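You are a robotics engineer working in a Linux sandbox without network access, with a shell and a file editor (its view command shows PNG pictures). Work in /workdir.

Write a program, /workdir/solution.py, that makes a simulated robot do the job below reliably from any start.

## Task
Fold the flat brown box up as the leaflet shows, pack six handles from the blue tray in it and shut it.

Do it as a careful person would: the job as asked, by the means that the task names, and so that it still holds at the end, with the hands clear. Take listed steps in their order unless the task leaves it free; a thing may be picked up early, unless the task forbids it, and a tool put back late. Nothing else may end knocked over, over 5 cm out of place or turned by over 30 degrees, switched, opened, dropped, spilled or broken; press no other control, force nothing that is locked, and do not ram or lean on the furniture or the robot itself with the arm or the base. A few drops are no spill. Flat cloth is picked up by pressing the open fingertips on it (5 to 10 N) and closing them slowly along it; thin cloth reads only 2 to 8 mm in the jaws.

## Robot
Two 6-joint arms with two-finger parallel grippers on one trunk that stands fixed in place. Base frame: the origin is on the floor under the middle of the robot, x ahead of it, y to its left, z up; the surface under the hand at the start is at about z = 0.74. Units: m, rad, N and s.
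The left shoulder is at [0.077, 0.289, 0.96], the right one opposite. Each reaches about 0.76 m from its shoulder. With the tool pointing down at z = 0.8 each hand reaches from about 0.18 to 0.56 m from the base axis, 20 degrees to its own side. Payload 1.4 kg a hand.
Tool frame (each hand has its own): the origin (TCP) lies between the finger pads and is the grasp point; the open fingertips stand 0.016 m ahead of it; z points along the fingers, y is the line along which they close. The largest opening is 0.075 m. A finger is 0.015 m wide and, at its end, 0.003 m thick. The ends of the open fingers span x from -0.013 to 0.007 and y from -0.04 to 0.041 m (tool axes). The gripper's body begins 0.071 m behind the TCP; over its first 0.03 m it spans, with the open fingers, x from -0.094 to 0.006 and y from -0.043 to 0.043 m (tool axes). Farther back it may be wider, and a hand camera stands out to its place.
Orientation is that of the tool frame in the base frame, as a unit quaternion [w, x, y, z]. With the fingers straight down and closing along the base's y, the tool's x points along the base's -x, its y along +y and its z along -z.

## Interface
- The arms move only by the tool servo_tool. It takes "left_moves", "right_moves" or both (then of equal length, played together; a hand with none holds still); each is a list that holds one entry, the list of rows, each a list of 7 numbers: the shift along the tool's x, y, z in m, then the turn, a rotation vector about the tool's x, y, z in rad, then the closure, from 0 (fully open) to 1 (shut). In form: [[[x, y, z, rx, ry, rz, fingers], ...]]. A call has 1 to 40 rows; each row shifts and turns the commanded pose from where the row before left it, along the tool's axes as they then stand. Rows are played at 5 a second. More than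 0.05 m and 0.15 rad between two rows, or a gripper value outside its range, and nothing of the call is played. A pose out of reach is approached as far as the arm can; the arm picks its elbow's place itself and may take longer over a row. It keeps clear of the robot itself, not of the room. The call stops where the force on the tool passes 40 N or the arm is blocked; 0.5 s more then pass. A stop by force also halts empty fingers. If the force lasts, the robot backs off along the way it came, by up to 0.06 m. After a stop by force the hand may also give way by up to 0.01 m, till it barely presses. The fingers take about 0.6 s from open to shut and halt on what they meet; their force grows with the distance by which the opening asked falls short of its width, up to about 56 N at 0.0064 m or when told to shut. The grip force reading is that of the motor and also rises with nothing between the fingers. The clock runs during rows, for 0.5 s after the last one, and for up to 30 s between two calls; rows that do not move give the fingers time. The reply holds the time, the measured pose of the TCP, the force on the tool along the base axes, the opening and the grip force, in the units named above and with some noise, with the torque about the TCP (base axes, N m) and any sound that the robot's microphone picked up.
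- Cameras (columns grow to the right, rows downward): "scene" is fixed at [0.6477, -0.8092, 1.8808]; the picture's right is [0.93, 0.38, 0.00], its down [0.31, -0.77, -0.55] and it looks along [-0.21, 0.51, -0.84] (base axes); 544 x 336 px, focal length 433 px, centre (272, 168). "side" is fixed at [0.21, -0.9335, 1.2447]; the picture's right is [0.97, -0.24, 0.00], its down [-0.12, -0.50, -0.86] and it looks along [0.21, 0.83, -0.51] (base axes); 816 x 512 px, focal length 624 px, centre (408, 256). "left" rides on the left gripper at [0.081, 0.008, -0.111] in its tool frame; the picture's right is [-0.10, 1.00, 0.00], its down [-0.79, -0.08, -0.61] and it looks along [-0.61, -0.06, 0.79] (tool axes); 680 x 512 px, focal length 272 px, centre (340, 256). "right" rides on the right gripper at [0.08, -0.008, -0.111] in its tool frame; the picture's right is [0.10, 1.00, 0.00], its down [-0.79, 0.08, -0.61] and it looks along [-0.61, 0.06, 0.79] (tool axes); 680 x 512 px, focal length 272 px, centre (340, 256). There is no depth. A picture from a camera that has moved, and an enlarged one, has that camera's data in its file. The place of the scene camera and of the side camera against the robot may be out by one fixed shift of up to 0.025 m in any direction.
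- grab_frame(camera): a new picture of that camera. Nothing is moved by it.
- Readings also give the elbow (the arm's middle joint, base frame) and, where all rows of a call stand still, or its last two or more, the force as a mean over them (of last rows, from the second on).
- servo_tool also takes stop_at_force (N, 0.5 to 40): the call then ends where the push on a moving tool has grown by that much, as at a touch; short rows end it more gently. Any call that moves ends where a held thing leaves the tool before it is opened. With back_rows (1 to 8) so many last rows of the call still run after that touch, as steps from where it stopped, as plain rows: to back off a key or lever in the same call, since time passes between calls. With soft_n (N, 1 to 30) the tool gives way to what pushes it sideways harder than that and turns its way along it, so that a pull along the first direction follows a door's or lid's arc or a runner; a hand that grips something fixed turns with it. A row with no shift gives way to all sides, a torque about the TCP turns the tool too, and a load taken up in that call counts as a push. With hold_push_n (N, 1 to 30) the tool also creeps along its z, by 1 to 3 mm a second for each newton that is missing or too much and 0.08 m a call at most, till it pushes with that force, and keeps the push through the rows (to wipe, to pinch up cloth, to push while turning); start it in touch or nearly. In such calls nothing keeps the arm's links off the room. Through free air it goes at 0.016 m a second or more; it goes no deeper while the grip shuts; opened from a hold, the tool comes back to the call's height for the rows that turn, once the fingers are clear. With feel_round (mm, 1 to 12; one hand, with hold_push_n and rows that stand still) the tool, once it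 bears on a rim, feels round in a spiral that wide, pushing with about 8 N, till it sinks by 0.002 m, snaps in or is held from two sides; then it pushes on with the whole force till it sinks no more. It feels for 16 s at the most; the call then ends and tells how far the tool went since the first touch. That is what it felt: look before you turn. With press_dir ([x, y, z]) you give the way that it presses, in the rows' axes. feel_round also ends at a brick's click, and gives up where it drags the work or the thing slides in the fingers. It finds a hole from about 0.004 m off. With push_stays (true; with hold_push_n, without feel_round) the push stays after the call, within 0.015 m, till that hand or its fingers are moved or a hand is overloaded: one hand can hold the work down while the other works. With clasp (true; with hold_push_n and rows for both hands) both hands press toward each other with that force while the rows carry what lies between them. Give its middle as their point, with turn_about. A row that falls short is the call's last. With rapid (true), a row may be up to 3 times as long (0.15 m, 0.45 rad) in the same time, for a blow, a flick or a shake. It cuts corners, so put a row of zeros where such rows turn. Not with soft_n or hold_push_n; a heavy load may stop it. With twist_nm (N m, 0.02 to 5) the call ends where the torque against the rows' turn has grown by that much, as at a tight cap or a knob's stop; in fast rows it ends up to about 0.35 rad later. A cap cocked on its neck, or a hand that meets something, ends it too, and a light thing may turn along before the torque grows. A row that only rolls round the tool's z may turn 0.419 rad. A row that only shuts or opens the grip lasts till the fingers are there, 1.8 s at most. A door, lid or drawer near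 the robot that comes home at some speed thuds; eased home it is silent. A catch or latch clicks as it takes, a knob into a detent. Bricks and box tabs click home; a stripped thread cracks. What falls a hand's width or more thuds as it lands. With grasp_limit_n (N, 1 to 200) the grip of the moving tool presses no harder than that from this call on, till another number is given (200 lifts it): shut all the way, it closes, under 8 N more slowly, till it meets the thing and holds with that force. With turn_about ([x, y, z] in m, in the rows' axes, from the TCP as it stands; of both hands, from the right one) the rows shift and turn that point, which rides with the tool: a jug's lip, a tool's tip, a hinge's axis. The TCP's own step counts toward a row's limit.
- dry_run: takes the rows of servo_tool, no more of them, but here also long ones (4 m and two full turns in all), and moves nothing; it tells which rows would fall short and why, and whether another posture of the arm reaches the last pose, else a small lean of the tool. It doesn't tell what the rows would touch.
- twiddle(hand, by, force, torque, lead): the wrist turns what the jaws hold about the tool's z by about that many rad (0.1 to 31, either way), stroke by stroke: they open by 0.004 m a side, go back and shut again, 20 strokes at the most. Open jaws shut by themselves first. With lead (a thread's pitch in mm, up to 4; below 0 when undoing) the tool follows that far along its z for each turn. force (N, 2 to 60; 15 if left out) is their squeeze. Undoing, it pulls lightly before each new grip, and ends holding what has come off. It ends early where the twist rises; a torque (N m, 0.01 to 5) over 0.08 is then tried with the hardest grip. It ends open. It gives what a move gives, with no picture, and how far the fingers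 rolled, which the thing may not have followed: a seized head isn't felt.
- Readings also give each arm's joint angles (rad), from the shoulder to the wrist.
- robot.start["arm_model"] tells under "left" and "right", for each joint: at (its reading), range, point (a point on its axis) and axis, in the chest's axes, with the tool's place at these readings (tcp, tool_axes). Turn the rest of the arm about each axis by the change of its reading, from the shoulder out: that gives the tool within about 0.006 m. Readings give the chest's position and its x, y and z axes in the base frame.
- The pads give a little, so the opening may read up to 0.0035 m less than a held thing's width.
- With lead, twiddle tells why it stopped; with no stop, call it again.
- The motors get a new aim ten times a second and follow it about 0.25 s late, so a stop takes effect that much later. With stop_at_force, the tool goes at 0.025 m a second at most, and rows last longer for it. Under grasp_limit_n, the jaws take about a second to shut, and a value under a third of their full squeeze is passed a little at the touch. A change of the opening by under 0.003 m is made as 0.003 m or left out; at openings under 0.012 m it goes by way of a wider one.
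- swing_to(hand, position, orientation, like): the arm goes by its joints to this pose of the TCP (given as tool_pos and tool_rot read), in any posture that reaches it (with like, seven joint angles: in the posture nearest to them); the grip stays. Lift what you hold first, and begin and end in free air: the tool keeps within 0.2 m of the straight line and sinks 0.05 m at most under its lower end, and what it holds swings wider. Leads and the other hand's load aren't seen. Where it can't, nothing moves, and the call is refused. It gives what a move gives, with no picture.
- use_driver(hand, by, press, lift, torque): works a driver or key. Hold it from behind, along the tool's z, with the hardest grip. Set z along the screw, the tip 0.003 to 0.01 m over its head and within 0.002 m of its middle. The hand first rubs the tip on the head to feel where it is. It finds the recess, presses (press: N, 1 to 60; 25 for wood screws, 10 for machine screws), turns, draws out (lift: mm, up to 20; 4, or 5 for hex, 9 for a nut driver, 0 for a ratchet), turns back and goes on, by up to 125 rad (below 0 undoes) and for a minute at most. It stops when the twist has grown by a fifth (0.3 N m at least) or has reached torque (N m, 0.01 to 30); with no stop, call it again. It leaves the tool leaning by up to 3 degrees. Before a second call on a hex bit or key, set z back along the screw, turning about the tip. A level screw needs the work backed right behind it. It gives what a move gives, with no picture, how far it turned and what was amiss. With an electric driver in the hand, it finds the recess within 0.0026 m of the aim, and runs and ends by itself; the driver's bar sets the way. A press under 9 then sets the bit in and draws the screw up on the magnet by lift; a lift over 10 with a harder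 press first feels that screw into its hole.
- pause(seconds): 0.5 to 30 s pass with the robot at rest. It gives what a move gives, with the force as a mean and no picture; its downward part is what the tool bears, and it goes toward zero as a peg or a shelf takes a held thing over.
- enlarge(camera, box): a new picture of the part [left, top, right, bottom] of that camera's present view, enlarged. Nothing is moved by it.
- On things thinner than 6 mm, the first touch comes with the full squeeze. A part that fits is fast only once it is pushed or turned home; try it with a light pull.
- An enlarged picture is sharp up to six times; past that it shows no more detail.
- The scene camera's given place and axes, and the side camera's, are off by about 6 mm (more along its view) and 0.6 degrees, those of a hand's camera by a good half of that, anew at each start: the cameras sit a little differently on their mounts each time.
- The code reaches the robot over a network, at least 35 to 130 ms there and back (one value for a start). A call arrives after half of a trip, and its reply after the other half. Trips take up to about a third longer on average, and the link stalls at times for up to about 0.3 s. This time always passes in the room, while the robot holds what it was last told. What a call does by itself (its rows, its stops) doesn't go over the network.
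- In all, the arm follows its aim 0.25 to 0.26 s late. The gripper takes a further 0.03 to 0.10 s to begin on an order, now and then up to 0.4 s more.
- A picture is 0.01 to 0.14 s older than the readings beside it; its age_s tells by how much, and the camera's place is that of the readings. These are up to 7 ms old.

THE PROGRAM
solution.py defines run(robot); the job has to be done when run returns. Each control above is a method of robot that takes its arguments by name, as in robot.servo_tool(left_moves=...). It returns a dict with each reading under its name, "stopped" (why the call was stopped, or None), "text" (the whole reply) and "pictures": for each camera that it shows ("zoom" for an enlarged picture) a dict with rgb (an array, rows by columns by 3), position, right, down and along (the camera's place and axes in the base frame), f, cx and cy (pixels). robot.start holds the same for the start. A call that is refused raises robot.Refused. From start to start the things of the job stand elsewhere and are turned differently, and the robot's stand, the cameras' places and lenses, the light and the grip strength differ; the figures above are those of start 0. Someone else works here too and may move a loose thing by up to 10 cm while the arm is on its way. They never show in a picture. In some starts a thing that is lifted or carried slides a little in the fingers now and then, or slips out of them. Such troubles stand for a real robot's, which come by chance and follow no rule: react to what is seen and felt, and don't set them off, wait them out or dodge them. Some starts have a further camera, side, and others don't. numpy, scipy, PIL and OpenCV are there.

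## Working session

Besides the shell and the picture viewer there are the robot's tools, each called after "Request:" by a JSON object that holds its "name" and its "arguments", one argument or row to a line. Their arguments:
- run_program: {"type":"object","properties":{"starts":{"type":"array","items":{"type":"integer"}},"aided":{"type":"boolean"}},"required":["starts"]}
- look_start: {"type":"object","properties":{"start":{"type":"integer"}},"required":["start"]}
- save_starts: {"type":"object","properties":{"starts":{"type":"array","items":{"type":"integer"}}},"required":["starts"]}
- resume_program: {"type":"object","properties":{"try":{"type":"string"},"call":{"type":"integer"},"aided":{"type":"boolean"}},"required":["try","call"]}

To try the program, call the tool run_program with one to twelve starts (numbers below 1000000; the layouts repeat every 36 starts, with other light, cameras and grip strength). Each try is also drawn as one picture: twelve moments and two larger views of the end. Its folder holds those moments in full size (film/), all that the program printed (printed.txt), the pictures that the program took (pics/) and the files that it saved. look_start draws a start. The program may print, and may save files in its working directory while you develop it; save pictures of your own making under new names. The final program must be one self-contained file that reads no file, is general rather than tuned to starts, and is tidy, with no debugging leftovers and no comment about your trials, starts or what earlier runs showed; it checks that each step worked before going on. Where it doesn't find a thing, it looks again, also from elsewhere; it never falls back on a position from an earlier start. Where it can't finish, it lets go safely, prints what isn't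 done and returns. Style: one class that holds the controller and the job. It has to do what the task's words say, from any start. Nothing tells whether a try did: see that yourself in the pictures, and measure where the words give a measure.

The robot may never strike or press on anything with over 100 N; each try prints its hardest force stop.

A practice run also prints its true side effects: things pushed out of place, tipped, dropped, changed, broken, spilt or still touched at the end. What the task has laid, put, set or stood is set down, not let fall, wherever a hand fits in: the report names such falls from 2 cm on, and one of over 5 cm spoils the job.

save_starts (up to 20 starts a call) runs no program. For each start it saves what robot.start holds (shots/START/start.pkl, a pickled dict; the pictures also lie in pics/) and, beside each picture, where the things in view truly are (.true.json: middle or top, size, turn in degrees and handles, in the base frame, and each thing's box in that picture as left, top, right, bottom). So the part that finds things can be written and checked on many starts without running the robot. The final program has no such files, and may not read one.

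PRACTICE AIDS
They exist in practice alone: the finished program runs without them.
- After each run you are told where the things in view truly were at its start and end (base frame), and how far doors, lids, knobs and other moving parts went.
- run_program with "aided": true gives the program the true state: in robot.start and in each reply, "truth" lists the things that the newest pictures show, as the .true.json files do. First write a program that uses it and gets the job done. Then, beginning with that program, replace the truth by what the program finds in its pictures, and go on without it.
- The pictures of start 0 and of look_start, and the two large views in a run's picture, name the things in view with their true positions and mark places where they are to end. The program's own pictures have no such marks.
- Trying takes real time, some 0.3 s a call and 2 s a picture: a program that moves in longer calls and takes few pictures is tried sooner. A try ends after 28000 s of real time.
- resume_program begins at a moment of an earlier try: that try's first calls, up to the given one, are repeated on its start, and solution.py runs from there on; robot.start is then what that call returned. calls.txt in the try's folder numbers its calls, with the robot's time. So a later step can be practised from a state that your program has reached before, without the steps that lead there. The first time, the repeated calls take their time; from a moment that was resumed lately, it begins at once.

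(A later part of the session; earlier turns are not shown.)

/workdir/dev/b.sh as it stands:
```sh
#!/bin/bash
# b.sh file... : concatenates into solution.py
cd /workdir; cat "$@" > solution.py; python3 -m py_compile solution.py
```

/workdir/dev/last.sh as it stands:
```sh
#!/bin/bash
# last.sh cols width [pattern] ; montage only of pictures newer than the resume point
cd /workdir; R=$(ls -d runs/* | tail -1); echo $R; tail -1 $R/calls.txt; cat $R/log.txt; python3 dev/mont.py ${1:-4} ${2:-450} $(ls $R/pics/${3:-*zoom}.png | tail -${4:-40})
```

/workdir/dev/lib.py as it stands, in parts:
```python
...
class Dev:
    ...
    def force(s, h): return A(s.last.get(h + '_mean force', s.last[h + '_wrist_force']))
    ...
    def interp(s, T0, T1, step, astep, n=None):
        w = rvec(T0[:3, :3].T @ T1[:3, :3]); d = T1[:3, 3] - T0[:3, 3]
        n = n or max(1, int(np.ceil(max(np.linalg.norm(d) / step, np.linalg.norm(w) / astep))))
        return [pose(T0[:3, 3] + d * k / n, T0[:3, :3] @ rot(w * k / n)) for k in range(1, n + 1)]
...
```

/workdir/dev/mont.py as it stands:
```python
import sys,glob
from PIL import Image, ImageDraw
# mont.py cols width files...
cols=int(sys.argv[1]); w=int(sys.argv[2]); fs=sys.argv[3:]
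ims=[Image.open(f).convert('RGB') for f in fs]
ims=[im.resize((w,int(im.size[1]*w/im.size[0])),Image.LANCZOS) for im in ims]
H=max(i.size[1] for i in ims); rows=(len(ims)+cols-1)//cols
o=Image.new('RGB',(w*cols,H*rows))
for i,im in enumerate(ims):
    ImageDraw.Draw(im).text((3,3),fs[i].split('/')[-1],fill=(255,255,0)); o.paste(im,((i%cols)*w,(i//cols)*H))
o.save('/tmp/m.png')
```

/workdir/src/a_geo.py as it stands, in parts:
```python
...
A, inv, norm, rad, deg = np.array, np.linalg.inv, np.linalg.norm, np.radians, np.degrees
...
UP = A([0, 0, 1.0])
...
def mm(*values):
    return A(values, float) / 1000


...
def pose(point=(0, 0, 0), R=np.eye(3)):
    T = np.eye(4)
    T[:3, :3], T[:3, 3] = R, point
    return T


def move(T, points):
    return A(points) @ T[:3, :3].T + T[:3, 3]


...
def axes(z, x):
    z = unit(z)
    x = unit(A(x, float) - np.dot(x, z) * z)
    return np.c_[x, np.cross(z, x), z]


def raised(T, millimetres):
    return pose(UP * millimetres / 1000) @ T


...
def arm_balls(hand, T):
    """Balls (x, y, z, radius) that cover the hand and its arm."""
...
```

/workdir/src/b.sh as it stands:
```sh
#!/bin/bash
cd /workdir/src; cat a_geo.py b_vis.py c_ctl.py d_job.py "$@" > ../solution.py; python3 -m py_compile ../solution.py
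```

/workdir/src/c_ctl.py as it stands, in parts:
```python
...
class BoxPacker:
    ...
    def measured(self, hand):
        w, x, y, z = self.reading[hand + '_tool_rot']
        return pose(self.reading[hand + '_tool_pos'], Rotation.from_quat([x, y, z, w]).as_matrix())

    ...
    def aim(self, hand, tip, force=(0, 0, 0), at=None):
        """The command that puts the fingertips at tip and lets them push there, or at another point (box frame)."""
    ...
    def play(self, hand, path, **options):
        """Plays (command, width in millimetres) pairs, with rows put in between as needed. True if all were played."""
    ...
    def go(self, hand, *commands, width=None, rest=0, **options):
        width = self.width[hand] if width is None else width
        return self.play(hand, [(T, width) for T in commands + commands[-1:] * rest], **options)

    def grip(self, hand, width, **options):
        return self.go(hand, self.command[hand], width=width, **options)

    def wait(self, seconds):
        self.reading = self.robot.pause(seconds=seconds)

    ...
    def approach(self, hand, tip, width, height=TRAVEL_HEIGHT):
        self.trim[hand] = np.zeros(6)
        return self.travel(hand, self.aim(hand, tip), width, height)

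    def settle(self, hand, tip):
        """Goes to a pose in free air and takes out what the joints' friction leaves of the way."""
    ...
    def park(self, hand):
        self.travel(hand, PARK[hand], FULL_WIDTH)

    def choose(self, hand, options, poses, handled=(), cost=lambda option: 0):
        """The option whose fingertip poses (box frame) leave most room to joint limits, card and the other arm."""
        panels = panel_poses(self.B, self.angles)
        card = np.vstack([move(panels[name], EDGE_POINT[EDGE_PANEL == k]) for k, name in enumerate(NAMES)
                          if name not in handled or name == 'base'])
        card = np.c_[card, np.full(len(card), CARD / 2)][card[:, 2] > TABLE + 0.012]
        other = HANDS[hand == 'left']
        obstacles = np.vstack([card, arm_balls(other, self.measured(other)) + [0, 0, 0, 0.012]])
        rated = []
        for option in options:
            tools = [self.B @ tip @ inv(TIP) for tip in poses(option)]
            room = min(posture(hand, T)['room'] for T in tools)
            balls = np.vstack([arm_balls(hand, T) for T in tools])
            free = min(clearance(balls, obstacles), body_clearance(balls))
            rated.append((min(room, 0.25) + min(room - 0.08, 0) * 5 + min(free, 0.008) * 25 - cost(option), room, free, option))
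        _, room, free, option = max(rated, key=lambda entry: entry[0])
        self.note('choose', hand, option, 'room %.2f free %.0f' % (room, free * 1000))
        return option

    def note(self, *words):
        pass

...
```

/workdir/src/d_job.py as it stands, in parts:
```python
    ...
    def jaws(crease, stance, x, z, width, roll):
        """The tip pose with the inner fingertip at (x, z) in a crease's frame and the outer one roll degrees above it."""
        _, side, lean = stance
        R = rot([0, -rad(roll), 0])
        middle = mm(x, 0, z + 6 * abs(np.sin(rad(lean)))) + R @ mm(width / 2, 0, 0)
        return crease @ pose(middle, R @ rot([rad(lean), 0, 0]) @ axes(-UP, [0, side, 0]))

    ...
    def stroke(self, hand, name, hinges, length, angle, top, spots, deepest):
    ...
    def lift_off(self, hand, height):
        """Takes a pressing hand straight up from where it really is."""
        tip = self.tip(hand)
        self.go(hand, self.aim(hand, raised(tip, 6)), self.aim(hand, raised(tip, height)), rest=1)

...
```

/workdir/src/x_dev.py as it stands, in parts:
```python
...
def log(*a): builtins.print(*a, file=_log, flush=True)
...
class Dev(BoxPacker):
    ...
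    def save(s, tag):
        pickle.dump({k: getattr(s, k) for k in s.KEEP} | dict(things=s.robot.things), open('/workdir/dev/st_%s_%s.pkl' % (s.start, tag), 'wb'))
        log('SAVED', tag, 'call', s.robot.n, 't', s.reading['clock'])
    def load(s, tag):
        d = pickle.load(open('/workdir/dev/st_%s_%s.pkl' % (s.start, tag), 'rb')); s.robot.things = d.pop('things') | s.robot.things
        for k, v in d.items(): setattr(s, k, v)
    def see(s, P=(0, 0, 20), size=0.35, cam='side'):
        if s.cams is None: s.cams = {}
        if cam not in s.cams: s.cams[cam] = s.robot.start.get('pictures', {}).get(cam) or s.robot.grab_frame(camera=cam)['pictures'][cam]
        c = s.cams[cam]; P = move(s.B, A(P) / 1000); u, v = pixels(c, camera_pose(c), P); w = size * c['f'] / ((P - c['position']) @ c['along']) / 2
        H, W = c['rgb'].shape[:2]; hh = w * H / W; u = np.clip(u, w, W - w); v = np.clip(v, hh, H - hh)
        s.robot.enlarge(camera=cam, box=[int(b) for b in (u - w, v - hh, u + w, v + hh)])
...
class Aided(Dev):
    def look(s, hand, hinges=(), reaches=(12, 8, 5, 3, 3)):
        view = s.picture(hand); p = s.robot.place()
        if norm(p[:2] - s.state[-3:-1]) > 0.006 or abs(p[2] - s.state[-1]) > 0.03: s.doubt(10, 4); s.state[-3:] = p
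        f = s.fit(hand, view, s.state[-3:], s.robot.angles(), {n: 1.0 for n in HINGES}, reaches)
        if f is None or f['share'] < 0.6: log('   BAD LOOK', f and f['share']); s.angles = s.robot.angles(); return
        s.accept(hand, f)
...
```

```bash
cd /workdir/src && cat >> d_job.py <<'E'
    # ------------------------------------------------------------ holding the box down

    def pin(self, hand, spots, leans, force, push=(0, 0), avoid=()):
        """Presses the shut fingers on card that lies on the table; leans are the ways (u, v) that the hand may tilt."""
        def tip(option):
            spot, lean, heading = option
            R = axes([-np.tan(rad(lean[0])), -np.tan(rad(lean[1])), -1], [np.cos(rad(heading)), np.sin(rad(heading)), 0])
            return pose(mm(*spot, 2.8 + 6 * abs(R[2, 0]) + 2.6 * abs(R[2, 1])), R)

        option = self.choose(hand, list(itertools.product(spots, leans, range(0, 360, 30))),
                             lambda option: [tip(option), raised(tip(option), 50)], avoid=avoid,
                             cost=lambda option: norm(option[1]) / 300)
        self.approach(hand, raised(tip(option), 60), 0)
        self.go(hand, *[self.aim(hand, raised(tip(option), z)) for z in (30, 12, 7, 3, -1, -5, -8)],
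                *[self.aim(hand, tip(option), A([*push, -force]) * share) for share in (0.6, 0.8, 1, 1)])
        self.note('pinned', hand)

    # ------------------------------------------------------------ the front wall

    def raise_front(self, hand):
        crease = self.crease('front')

        def step(stance, x, z, width, roll, force=(0, 0), squeeze=0):
            crease = self.crease('front', stance[0])
            tip = self.jaws(crease, stance, x, z, width, roll)
            return tip, crease[:3, :3] @ [force[0], 0, force[1]], move(crease, mm(x, 0, z)), width - squeeze

        def lift(stance):
            key = [(112, 14, -42, 0, 0), (110, 5, -42, 0, 0), (99, 5, -42, 0, 0), (96, 12, -42, 0, 0.3), (88, 24, -40, 0, 0.8),
                   (72, 32, -38, -1, 1.2), (52, 38, -35, -2.5, 1.5), (32, 42, -30, -4.5, 1.5), (16, 43, -26, -6.5, 1),
                   (3, 43, -22, -8, 0)]
            return [step(stance, x, z, 0, roll, (fx, fz)) for x, z, roll, fx, fz in key]

        def over(stance, start, end, count):
            path = []
            for turn in np.linspace(start, end, count):
                way = lambda angle: A([np.cos(rad(angle)), np.sin(rad(angle))])
                reach = np.interp(turn, [0, 60, 180], [2, 34, 36])
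                x, z = [0, 49.6] + 6.8 * way(90 + turn / 2) + reach * way(90 + turn) + 1.4 * way(turn)
                x += np.interp(turn, [50, 110], [2.6, 0])
                roll = np.interp(turn, [0, 100, 170], [-22, -20, 0])
                width = max(0, (1.4 - x) / np.cos(rad(roll)) + np.interp(turn, [20, 60, 90, 115], [-10, 10, 5, 0]))
                moment = 0.12 * rad(turn)
                inward = np.interp(turn, [0, 45, 100, 180], [5, 3.5, 3, 1])
                path.append(step(stance, x, z, width, roll, (-inward, -max(0, moment / 0.04 * np.sin(rad(turn)) - 1) - turn / 60)))
            return path

        stance = self.choose(hand, list(itertools.product((0,), (1, -1), (0, -12, 12, -24, 24))),
                             lambda option: [entry[0] for entry in lift(option)[::3] + over(option, 60, 180, 4)],
                             ['front', 'rim', 'inner', 'far front ear', 'near front ear'], lambda option: abs(option[2]) / 150)
        run = lambda path, **options: self.play(hand, [(self.aim(hand, *entry[:3]), entry[3]) for entry in path], **options)
        self.approach(hand, raised(lift(stance)[0][0], 40), 0)
        self.look(hand, ['inner', 'rim'])
        self.settle(hand, lift(stance)[0][0])
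        for entry in lift(stance)[1:]:
            run([entry] * 2)
            self.note('lift', hand)
        self.wait(4)
        for a in range(0, 180, 20):
            run(over(stance, a, a + 20, 4), grasp_limit_n=30)
            self.note('roll', hand, a + 20)
        self.grip(hand, 0, grasp_limit_n=50)
        self.wait(1)
        self.note('clamp', hand)
        self.grip(hand, 30)
        self.note('clamp', hand)
        self.lift_off(hand, 70)

E
python3 - <<'E'
s=open('/workdir/src/c_ctl.py').read()
s=s.replace("handled=(), cost=lambda option: 0):","handled=(), cost=lambda option: 0, avoid=()):")
s=s.replace("obstacles = np.vstack([card, arm_balls(other, self.measured(other)) + [0, 0, 0, 0.012]])",
"obstacles = np.vstack([card] + [arm_balls(other, T) + [0, 0, 0, 0.012]\n                                        for T in [self.measured(other)] + [self.B @ tip for tip in avoid]])")
open('/workdir/src/c_ctl.py','w').write(s)
E
cat > e2.py <<'E'
@guard
def run(robot):
    d = Aided(robot); d.load('ears'); d.robot.n=203
    d.stroke('right', 'inner', ['rim','inner'], 47, 0, 40, (0,), 18)
    d.park('right')
    for p, z, x in (((0, 110, 110), [0,-.4,-1], [-1, 0, 0]), ((0, 130, 100), [0, -0.5, -1], [0, -1, 0])):
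        d.approach('left', pose(mm(*p), axes(z, x)), 75); d.look('left', reaches=(30, 20, 12, 8, 5, 3, 3))
    log('cal', np.round(deg(d.state[:6]), 1), np.round(d.state[6:9] * 1000), np.round(d.local['left'] * 1000, 1))
    d.park('left')
    d.pin('right', [(0,-30),(20,-30),(-20,-30)], [(u,v) for u in (-15,0,15) for v in (-10,-20,-30)], 20, (0,3),
          avoid=[pose(mm(0,55,50), axes(-UP,[k,0,0])) for k in (1,-1)])
    d.save('pinned')
    d.shots=('lift','roll','clamp')
    d.raise_front('left'); d.see(); d.note('off','left')
E
./b.sh x_dev.py e2.py
```

```text
(no output)
```

Request:
{"name": "resume_program", "arguments": {
  "try": "031_start5",
  "call": 203,
  "aided": true
}}

```text
start 5: the program ran to its end; ended at 496 s after 67 calls; force stops 0; side effects: flat box is still touched; picture: runs/032_start5/film.png
truly, at the start (base frame, m): flat brown box middle [0.43, -0.17, 0.741], turned 180.0 degrees; handle middle [0.514, 0.126, 0.757], turned -80.0 degrees; flat brown box inside top [0.43, -0.172, 0.743], turned 180.0 degrees; handle middle [0.333, 0.162, 0.757], turned -74.0 degrees; handle middle [0.499, 0.197, 0.757], turned -70.0 degrees; handle middle [0.416, 0.179, 0.757], turned -81.0 degrees; handle middle [0.431, 0.109, 0.757], turned -73.0 degrees; handle middle [0.348, 0.091, 0.757], turned -84.0 degrees; flat brown box right front ear middle [0.32, -0.067, 0.741], turned to -0.0 degrees (shut 90.0, open 0.0); flat brown box right side middle [0.319, -0.17, 0.741], turned to 0.0 degrees (shut 90.0, open 0.0); flat brown box front wall middle [0.43, -0.069, 0.741], turned to -0.0 degrees (shut 90.0, open 0.0); flat brown box wall top middle [0.43, -0.042, 0.741], turned to -0.0 degrees (shut 90.0, open 0.0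); flat brown box inner wall middle [0.43, -0.015, 0.741], turned to 0.0 degrees (shut 90.0, open 0.0); flat brown box right back ear middle [0.319, -0.27, 0.741], turned to 0.0 degrees (shut 90.0, open 0.0); flat brown box back wall middle [0.43, -0.271, 0.741], turned to -0.0 degrees (shut 90.0, open 0.0); flat brown box left front ear middle [0.541, -0.068, 0.741], turned to -0.0 degrees (shut 90.0, open 0.0)
truly, at the end (base frame, m): flat brown box middle [0.418, -0.167, 0.741], turned -160.0 degrees; handle middle [0.514, 0.126, 0.757], turned -80.0 degrees; flat brown box inside top [0.418, -0.169, 0.743], turned -160.0 degrees; handle middle [0.333, 0.162, 0.757], turned -74.0 degrees; handle middle [0.499, 0.197, 0.757], turned -70.0 degrees; handle middle [0.416, 0.179, 0.757], turned -81.0 degrees; handle middle [0.431, 0.109, 0.757], turned -73.0 degrees; handle middle [0.348, 0.091, 0.757], turned -84.0 degrees; flat brown box right back ear middle [0.384, -0.261, 0.768], turned to 81.8 degrees (shut 90.0, open 0.0); flat brown box back wall middle [0.451, -0.262, 0.741], turned to 0.1 degrees (shut 90.0, open 0.0); flat brown box right side middle [0.333, -0.197, 0.765], turned to 83.1 degrees (shut 90.0, open 0.0); flat brown box right front ear middle [0.336, -0.118, 0.769], turned to 88.7 degrees (shut 90.0, open 0.0); flat brown box left front ear middle [0.45, -0.077, 0.769], turned to 87.6 degrees (shut 90.0, open 0.0); flat brown box left back ear middle [0.501, -0.215, 0.768], turned to 90.3 degrees (shut 90.0, open 0.0); flat brown box front wall middle [0.384, -0.073, 0.741], turned to -0.0 degrees (shut 90.0, open 0.0); flat brown box wall top middle [0.375, -0.047, 0.742], turned to 3.0 degrees (shut 90.0, open 0.0)
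truly, parts that move: flat brown box right front ear turns from 90 (shut) to 0 (open) degrees: -0 at the start, -0.2 to 155.4 on the way, 88.7 at the end; flat brown box right side turns from 90 (shut) to 0 (open) degrees: 0 at the start, 0 to 92 on the way, 83.1 at the end; flat brown box front wall turns from 90 (shut) to 0 (open) degrees: -0 at the start, -0.1 to 1.1 on the way, -0 at the end; flat brown box wall top turns from 90 (shut) to 0 (open) degrees: -0 at the start, -0 to 3.3 on the way, 3 at the end; flat brown box inner wall turns from 90 (shut) to 0 (open) degrees: 0 at the start, -1.4 to 0 on the way, -1.3 at the end; flat brown box right back ear turns from 90 (shut) to 0 (open) degrees: 0 at the start, 0 to 146.4 on the way, 81.8 at the end; flat brown box back wall turns from 90 (shut) to 0 (open) degrees: -0 at the start, -0.2 to 0.2 on the way, 0.1 at the end; flat brown box left front ear turns from 90 (shut) to 0 (open) degrees: -0 at the start, -0 to 147.5 on the way, 87.6 at the end
```

```bash
cd /workdir; bash dev/last.sh 5 330 '*zoom' 22 | cut -c1-220
```

```text
runs/032_start5
270 495.9 s enlarge
   choose right (0, 1, 0) room 0.62 free 6
planted r t412 inner [-1 113 1|-1 184 -2] F 2 2 20 gap 70.8 g 0 
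shut    r t414 inner slack -1.8 [-0 114 1|-1 177 -2] F -3 1 20 gap 63.2 g 11 
over    r t417 inner top 40 [-0 115 2|-1 183 20] F 3 2 16 gap 70.0 g 0 
off     r t419 inner [-2 115 58|-2 183 76] F 2 1 0 gap 70.4 g 0 box 418 -168 20 t0 rim=3 fs=83 ns=83 ffe=88 nfe=91 fbe=90 nbe=82
   NOTE 215 left hand out of reach, approached as far as the arm can: row 11 (row 11: joint 6 at its end (1 is at the shoulder); short by 0.001 m and 0.087 rad)
cal [ 0.1 -1.8  2.3  3.1  3.2  0.6] [ 12. -12.  -4.] [ 0.1 -0.3 -0.3  1.3  1.9 -1.5]
   choose right ((-20, -30), (0, -20), 180) room 0.61 free 8
pinned  r t446 [-20 -32 1|-20 -32 1] F -1 -1 18 gap 0.0 g 0 
SAVED pinned call 219 t 446.1
   choose left (0, -1, 0) room 0.11 free 17
lift    l t461 [-2 188 5|-2 188 5] F -1 1 1 gap 0.0 g 43 box 418 -168 20 t0 rim=3 fs=83 ns=83 ffe=88 nfe=91 fbe=90 nbe=82
lift    l t462 [-1 177 6|-1 177 6] F -0 0 0 gap 0.0 g 43 box 418 -168 20 t0 rim=3 fs=83 ns=83 ffe=88 nfe=91 fbe=90 nbe=82
lift    l t464 [-1 174 9|-1 174 9] F 0 0 -1 gap 0.0 g 44 box 418 -168 20 t0 rim=3 fs=83 ns=83 ffe=88 nfe=91 fbe=90 nbe=82
lift    l t465 [1 161 27|1 161 27] F 1 1 -1 gap 0.0 g 43 box 418 -168 20 t0 rim=3 fs=83 ns=83 ffe=88 nfe=91 fbe=90 nbe=82
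lift    l t466 [2 136 43|2 136 43] F -0 2 -1 gap 0.0 g 43 box 418 -168 20 t0 rim=3 fs=83 ns=83 ffe=88 nfe=91 fbe=90 nbe=82
lift    l t467 [3 102 65|3 102 65] F -1 2 2 gap 0.0 g 44 box 418 -168 20 t0 rim=3 fs=83 ns=83 ffe=88 nfe=91 fbe=90 nbe=82
lift    l t468 [3 69 80|3 69 80] F -1 0 -0 gap 0.0 g 43 box 418 -168 20 t0 rim=3 fs=83 ns=83 ffe=88 nfe=91 fbe=90 nbe=82
lift    l t469 [1 40 88|1 40 88] F -1 1 0 gap 0.0 g 44 box 418 -168 20 t0 rim=3 fs=83 ns=83 ffe=88 nfe=91 fbe=90 nbe=82
lift    l t470 [-0 19 90|-0 19 90] F -1 2 -0 gap 0.0 g 43 box 418 -168 20 t0 rim=3 fs=83 ns=83 ffe=88 nfe=91 fbe=90 nbe=82
roll    l t477 20 [-1 45 86|-1 45 86] F 1 1 -1 gap 0.0 g 44 box 418 -168 20 t0 rim=3 fs=83 ns=83 ffe=88 nfe=91 fbe=90 nbe=82
roll    l t479 40 [-2 55 82|-3 41 89] F -1 2 0 gap 15.6 g 0 box 418 -168 20 t0 rim=3 fs=83 ns=83 ffe=88 nfe=91 fbe=90 nbe=82
roll    l t480 60 [-5 74 60|-6 34 77] F 2 -3 -0 gap 43.6 g 0 box 418 -168 20 t0 rim=3 fs=83 ns=83 ffe=88 nfe=91 fbe=90 nbe=82
roll    l t482 80 [-7 84 36|-8 40 52] F -2 6 1 gap 46.8 g 0 box 418 -168 20 t0 rim=3 fs=83 ns=83 ffe=88 nfe=91 fbe=90 nbe=82
roll    l t484 100 [-11 89 18|-11 44 32] F -1 3 1 gap 46.8 g 0 box 418 -168 20 t0 rim=3 fs=83 ns=83 ffe=88 nfe=91 fbe=90 nbe=82
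roll    l t485 120 [-11 88 8|-11 49 16] F -1 3 1 gap 39.6 g 0 box 418 -168 20 t0 rim=3 fs=83 ns=83 ffe=88 nfe=91 fbe=90 nbe=82
roll    l t487 140 [-10 84 5|-10 53 8] F -1 6 1 gap 31.6 g 0 box 418 -168 20 t0 rim=3 fs=83 ns=83 ffe=88 nfe=91 fbe=90 nbe=82
roll    l t488 160 [-7 79 4|-8 57 5] F -0 3 0 gap 22.0 g 0 box 418 -168 20 t0 rim=3 fs=83 ns=83 ffe=88 nfe=91 fbe=90 nbe=82
roll    l t490 180 [-5 76 6|-5 67 6] F 0 3 -1 gap 9.2 g 0 box 418 -168 20 t0 rim=3 fs=83 ns=83 ffe=88 nfe=91 fbe=90 nbe=82
clamp   l t493 [-5 72 5|-5 72 5] F 0 -1 -0 gap 0.4 g 56 box 418 -168 20 t0 rim=3 fs=83 ns=83 ffe=88 nfe=89 fbe=90 nbe=82
clamp   l t494 [-5 87 5|-5 57 5] F 1 -2 1 gap 30.4 g 0 box 418 -168 20 t0 rim=3 fs=83 ns=83 ffe=88 nfe=89 fbe=90 nbe=82
off     l t496 [-5 88 76|-6 58 76] F -0 1 -2 gap 30.4 g 0 box 418 -167 20 t0 rim=3 fs=83 ns=83 ffe=88 nfe=89 fbe=90 nbe=82
```

```bash
cd /workdir; ls; ls src dev runs | head -100; cat src/b.sh; wc -l src/*.py
```

```text
__pycache__
dev
pics
runs
shots
solution.py
src
start0
dev:
b.sh
cal.py
e1.py
e2.py
e3.py
e4.py
e5.py
e6.py
e7.py
e8.py
e9.py
ex.py
f1.py
f2.py
f3.py
f4.py
last.sh
layouts.json
lib.py
mont.py
off.py
prim.py
reach.py
rig.py
st_5_ears.pkl
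st_5_pinned.pkl
st_5_sides.pkl
tru.py
trueB.pkl
util.py
vis.py
vis0.py

runs:
002_start0
003_start0
004_start0
005_start12
006_start12
007_start12
008_start12
009_start12
010_start14
011_start14
012_start14
013_start12
014_start12
015_start12
016_start12
017_start12
018_start12
019_start12
020_start12
021_start12
022_start12
023_start0
023_start10
024_start0
024_start10
024_start15
024_start18
024_start5
024_start7
025_start0
025_start5
026_start5
027_start5
028_start5
029_start5
030_start5
031_start5
032_start5

src:
a_geo.py
b.sh
b_vis.py
c_ctl.py
d_job.py
e1.py
e2.py
x_dev.py
#!/bin/bash
cd /workdir/src; cat a_geo.py b_vis.py c_ctl.py d_job.py "$@" > ../solution.py; python3 -m py_compile ../solution.py
  162 src/a_geo.py
  265 src/b_vis.py
  177 src/c_ctl.py
  197 src/d_job.py
   10 src/e1.py
   14 src/e2.py
   70 src/x_dev.py
  895 total
```

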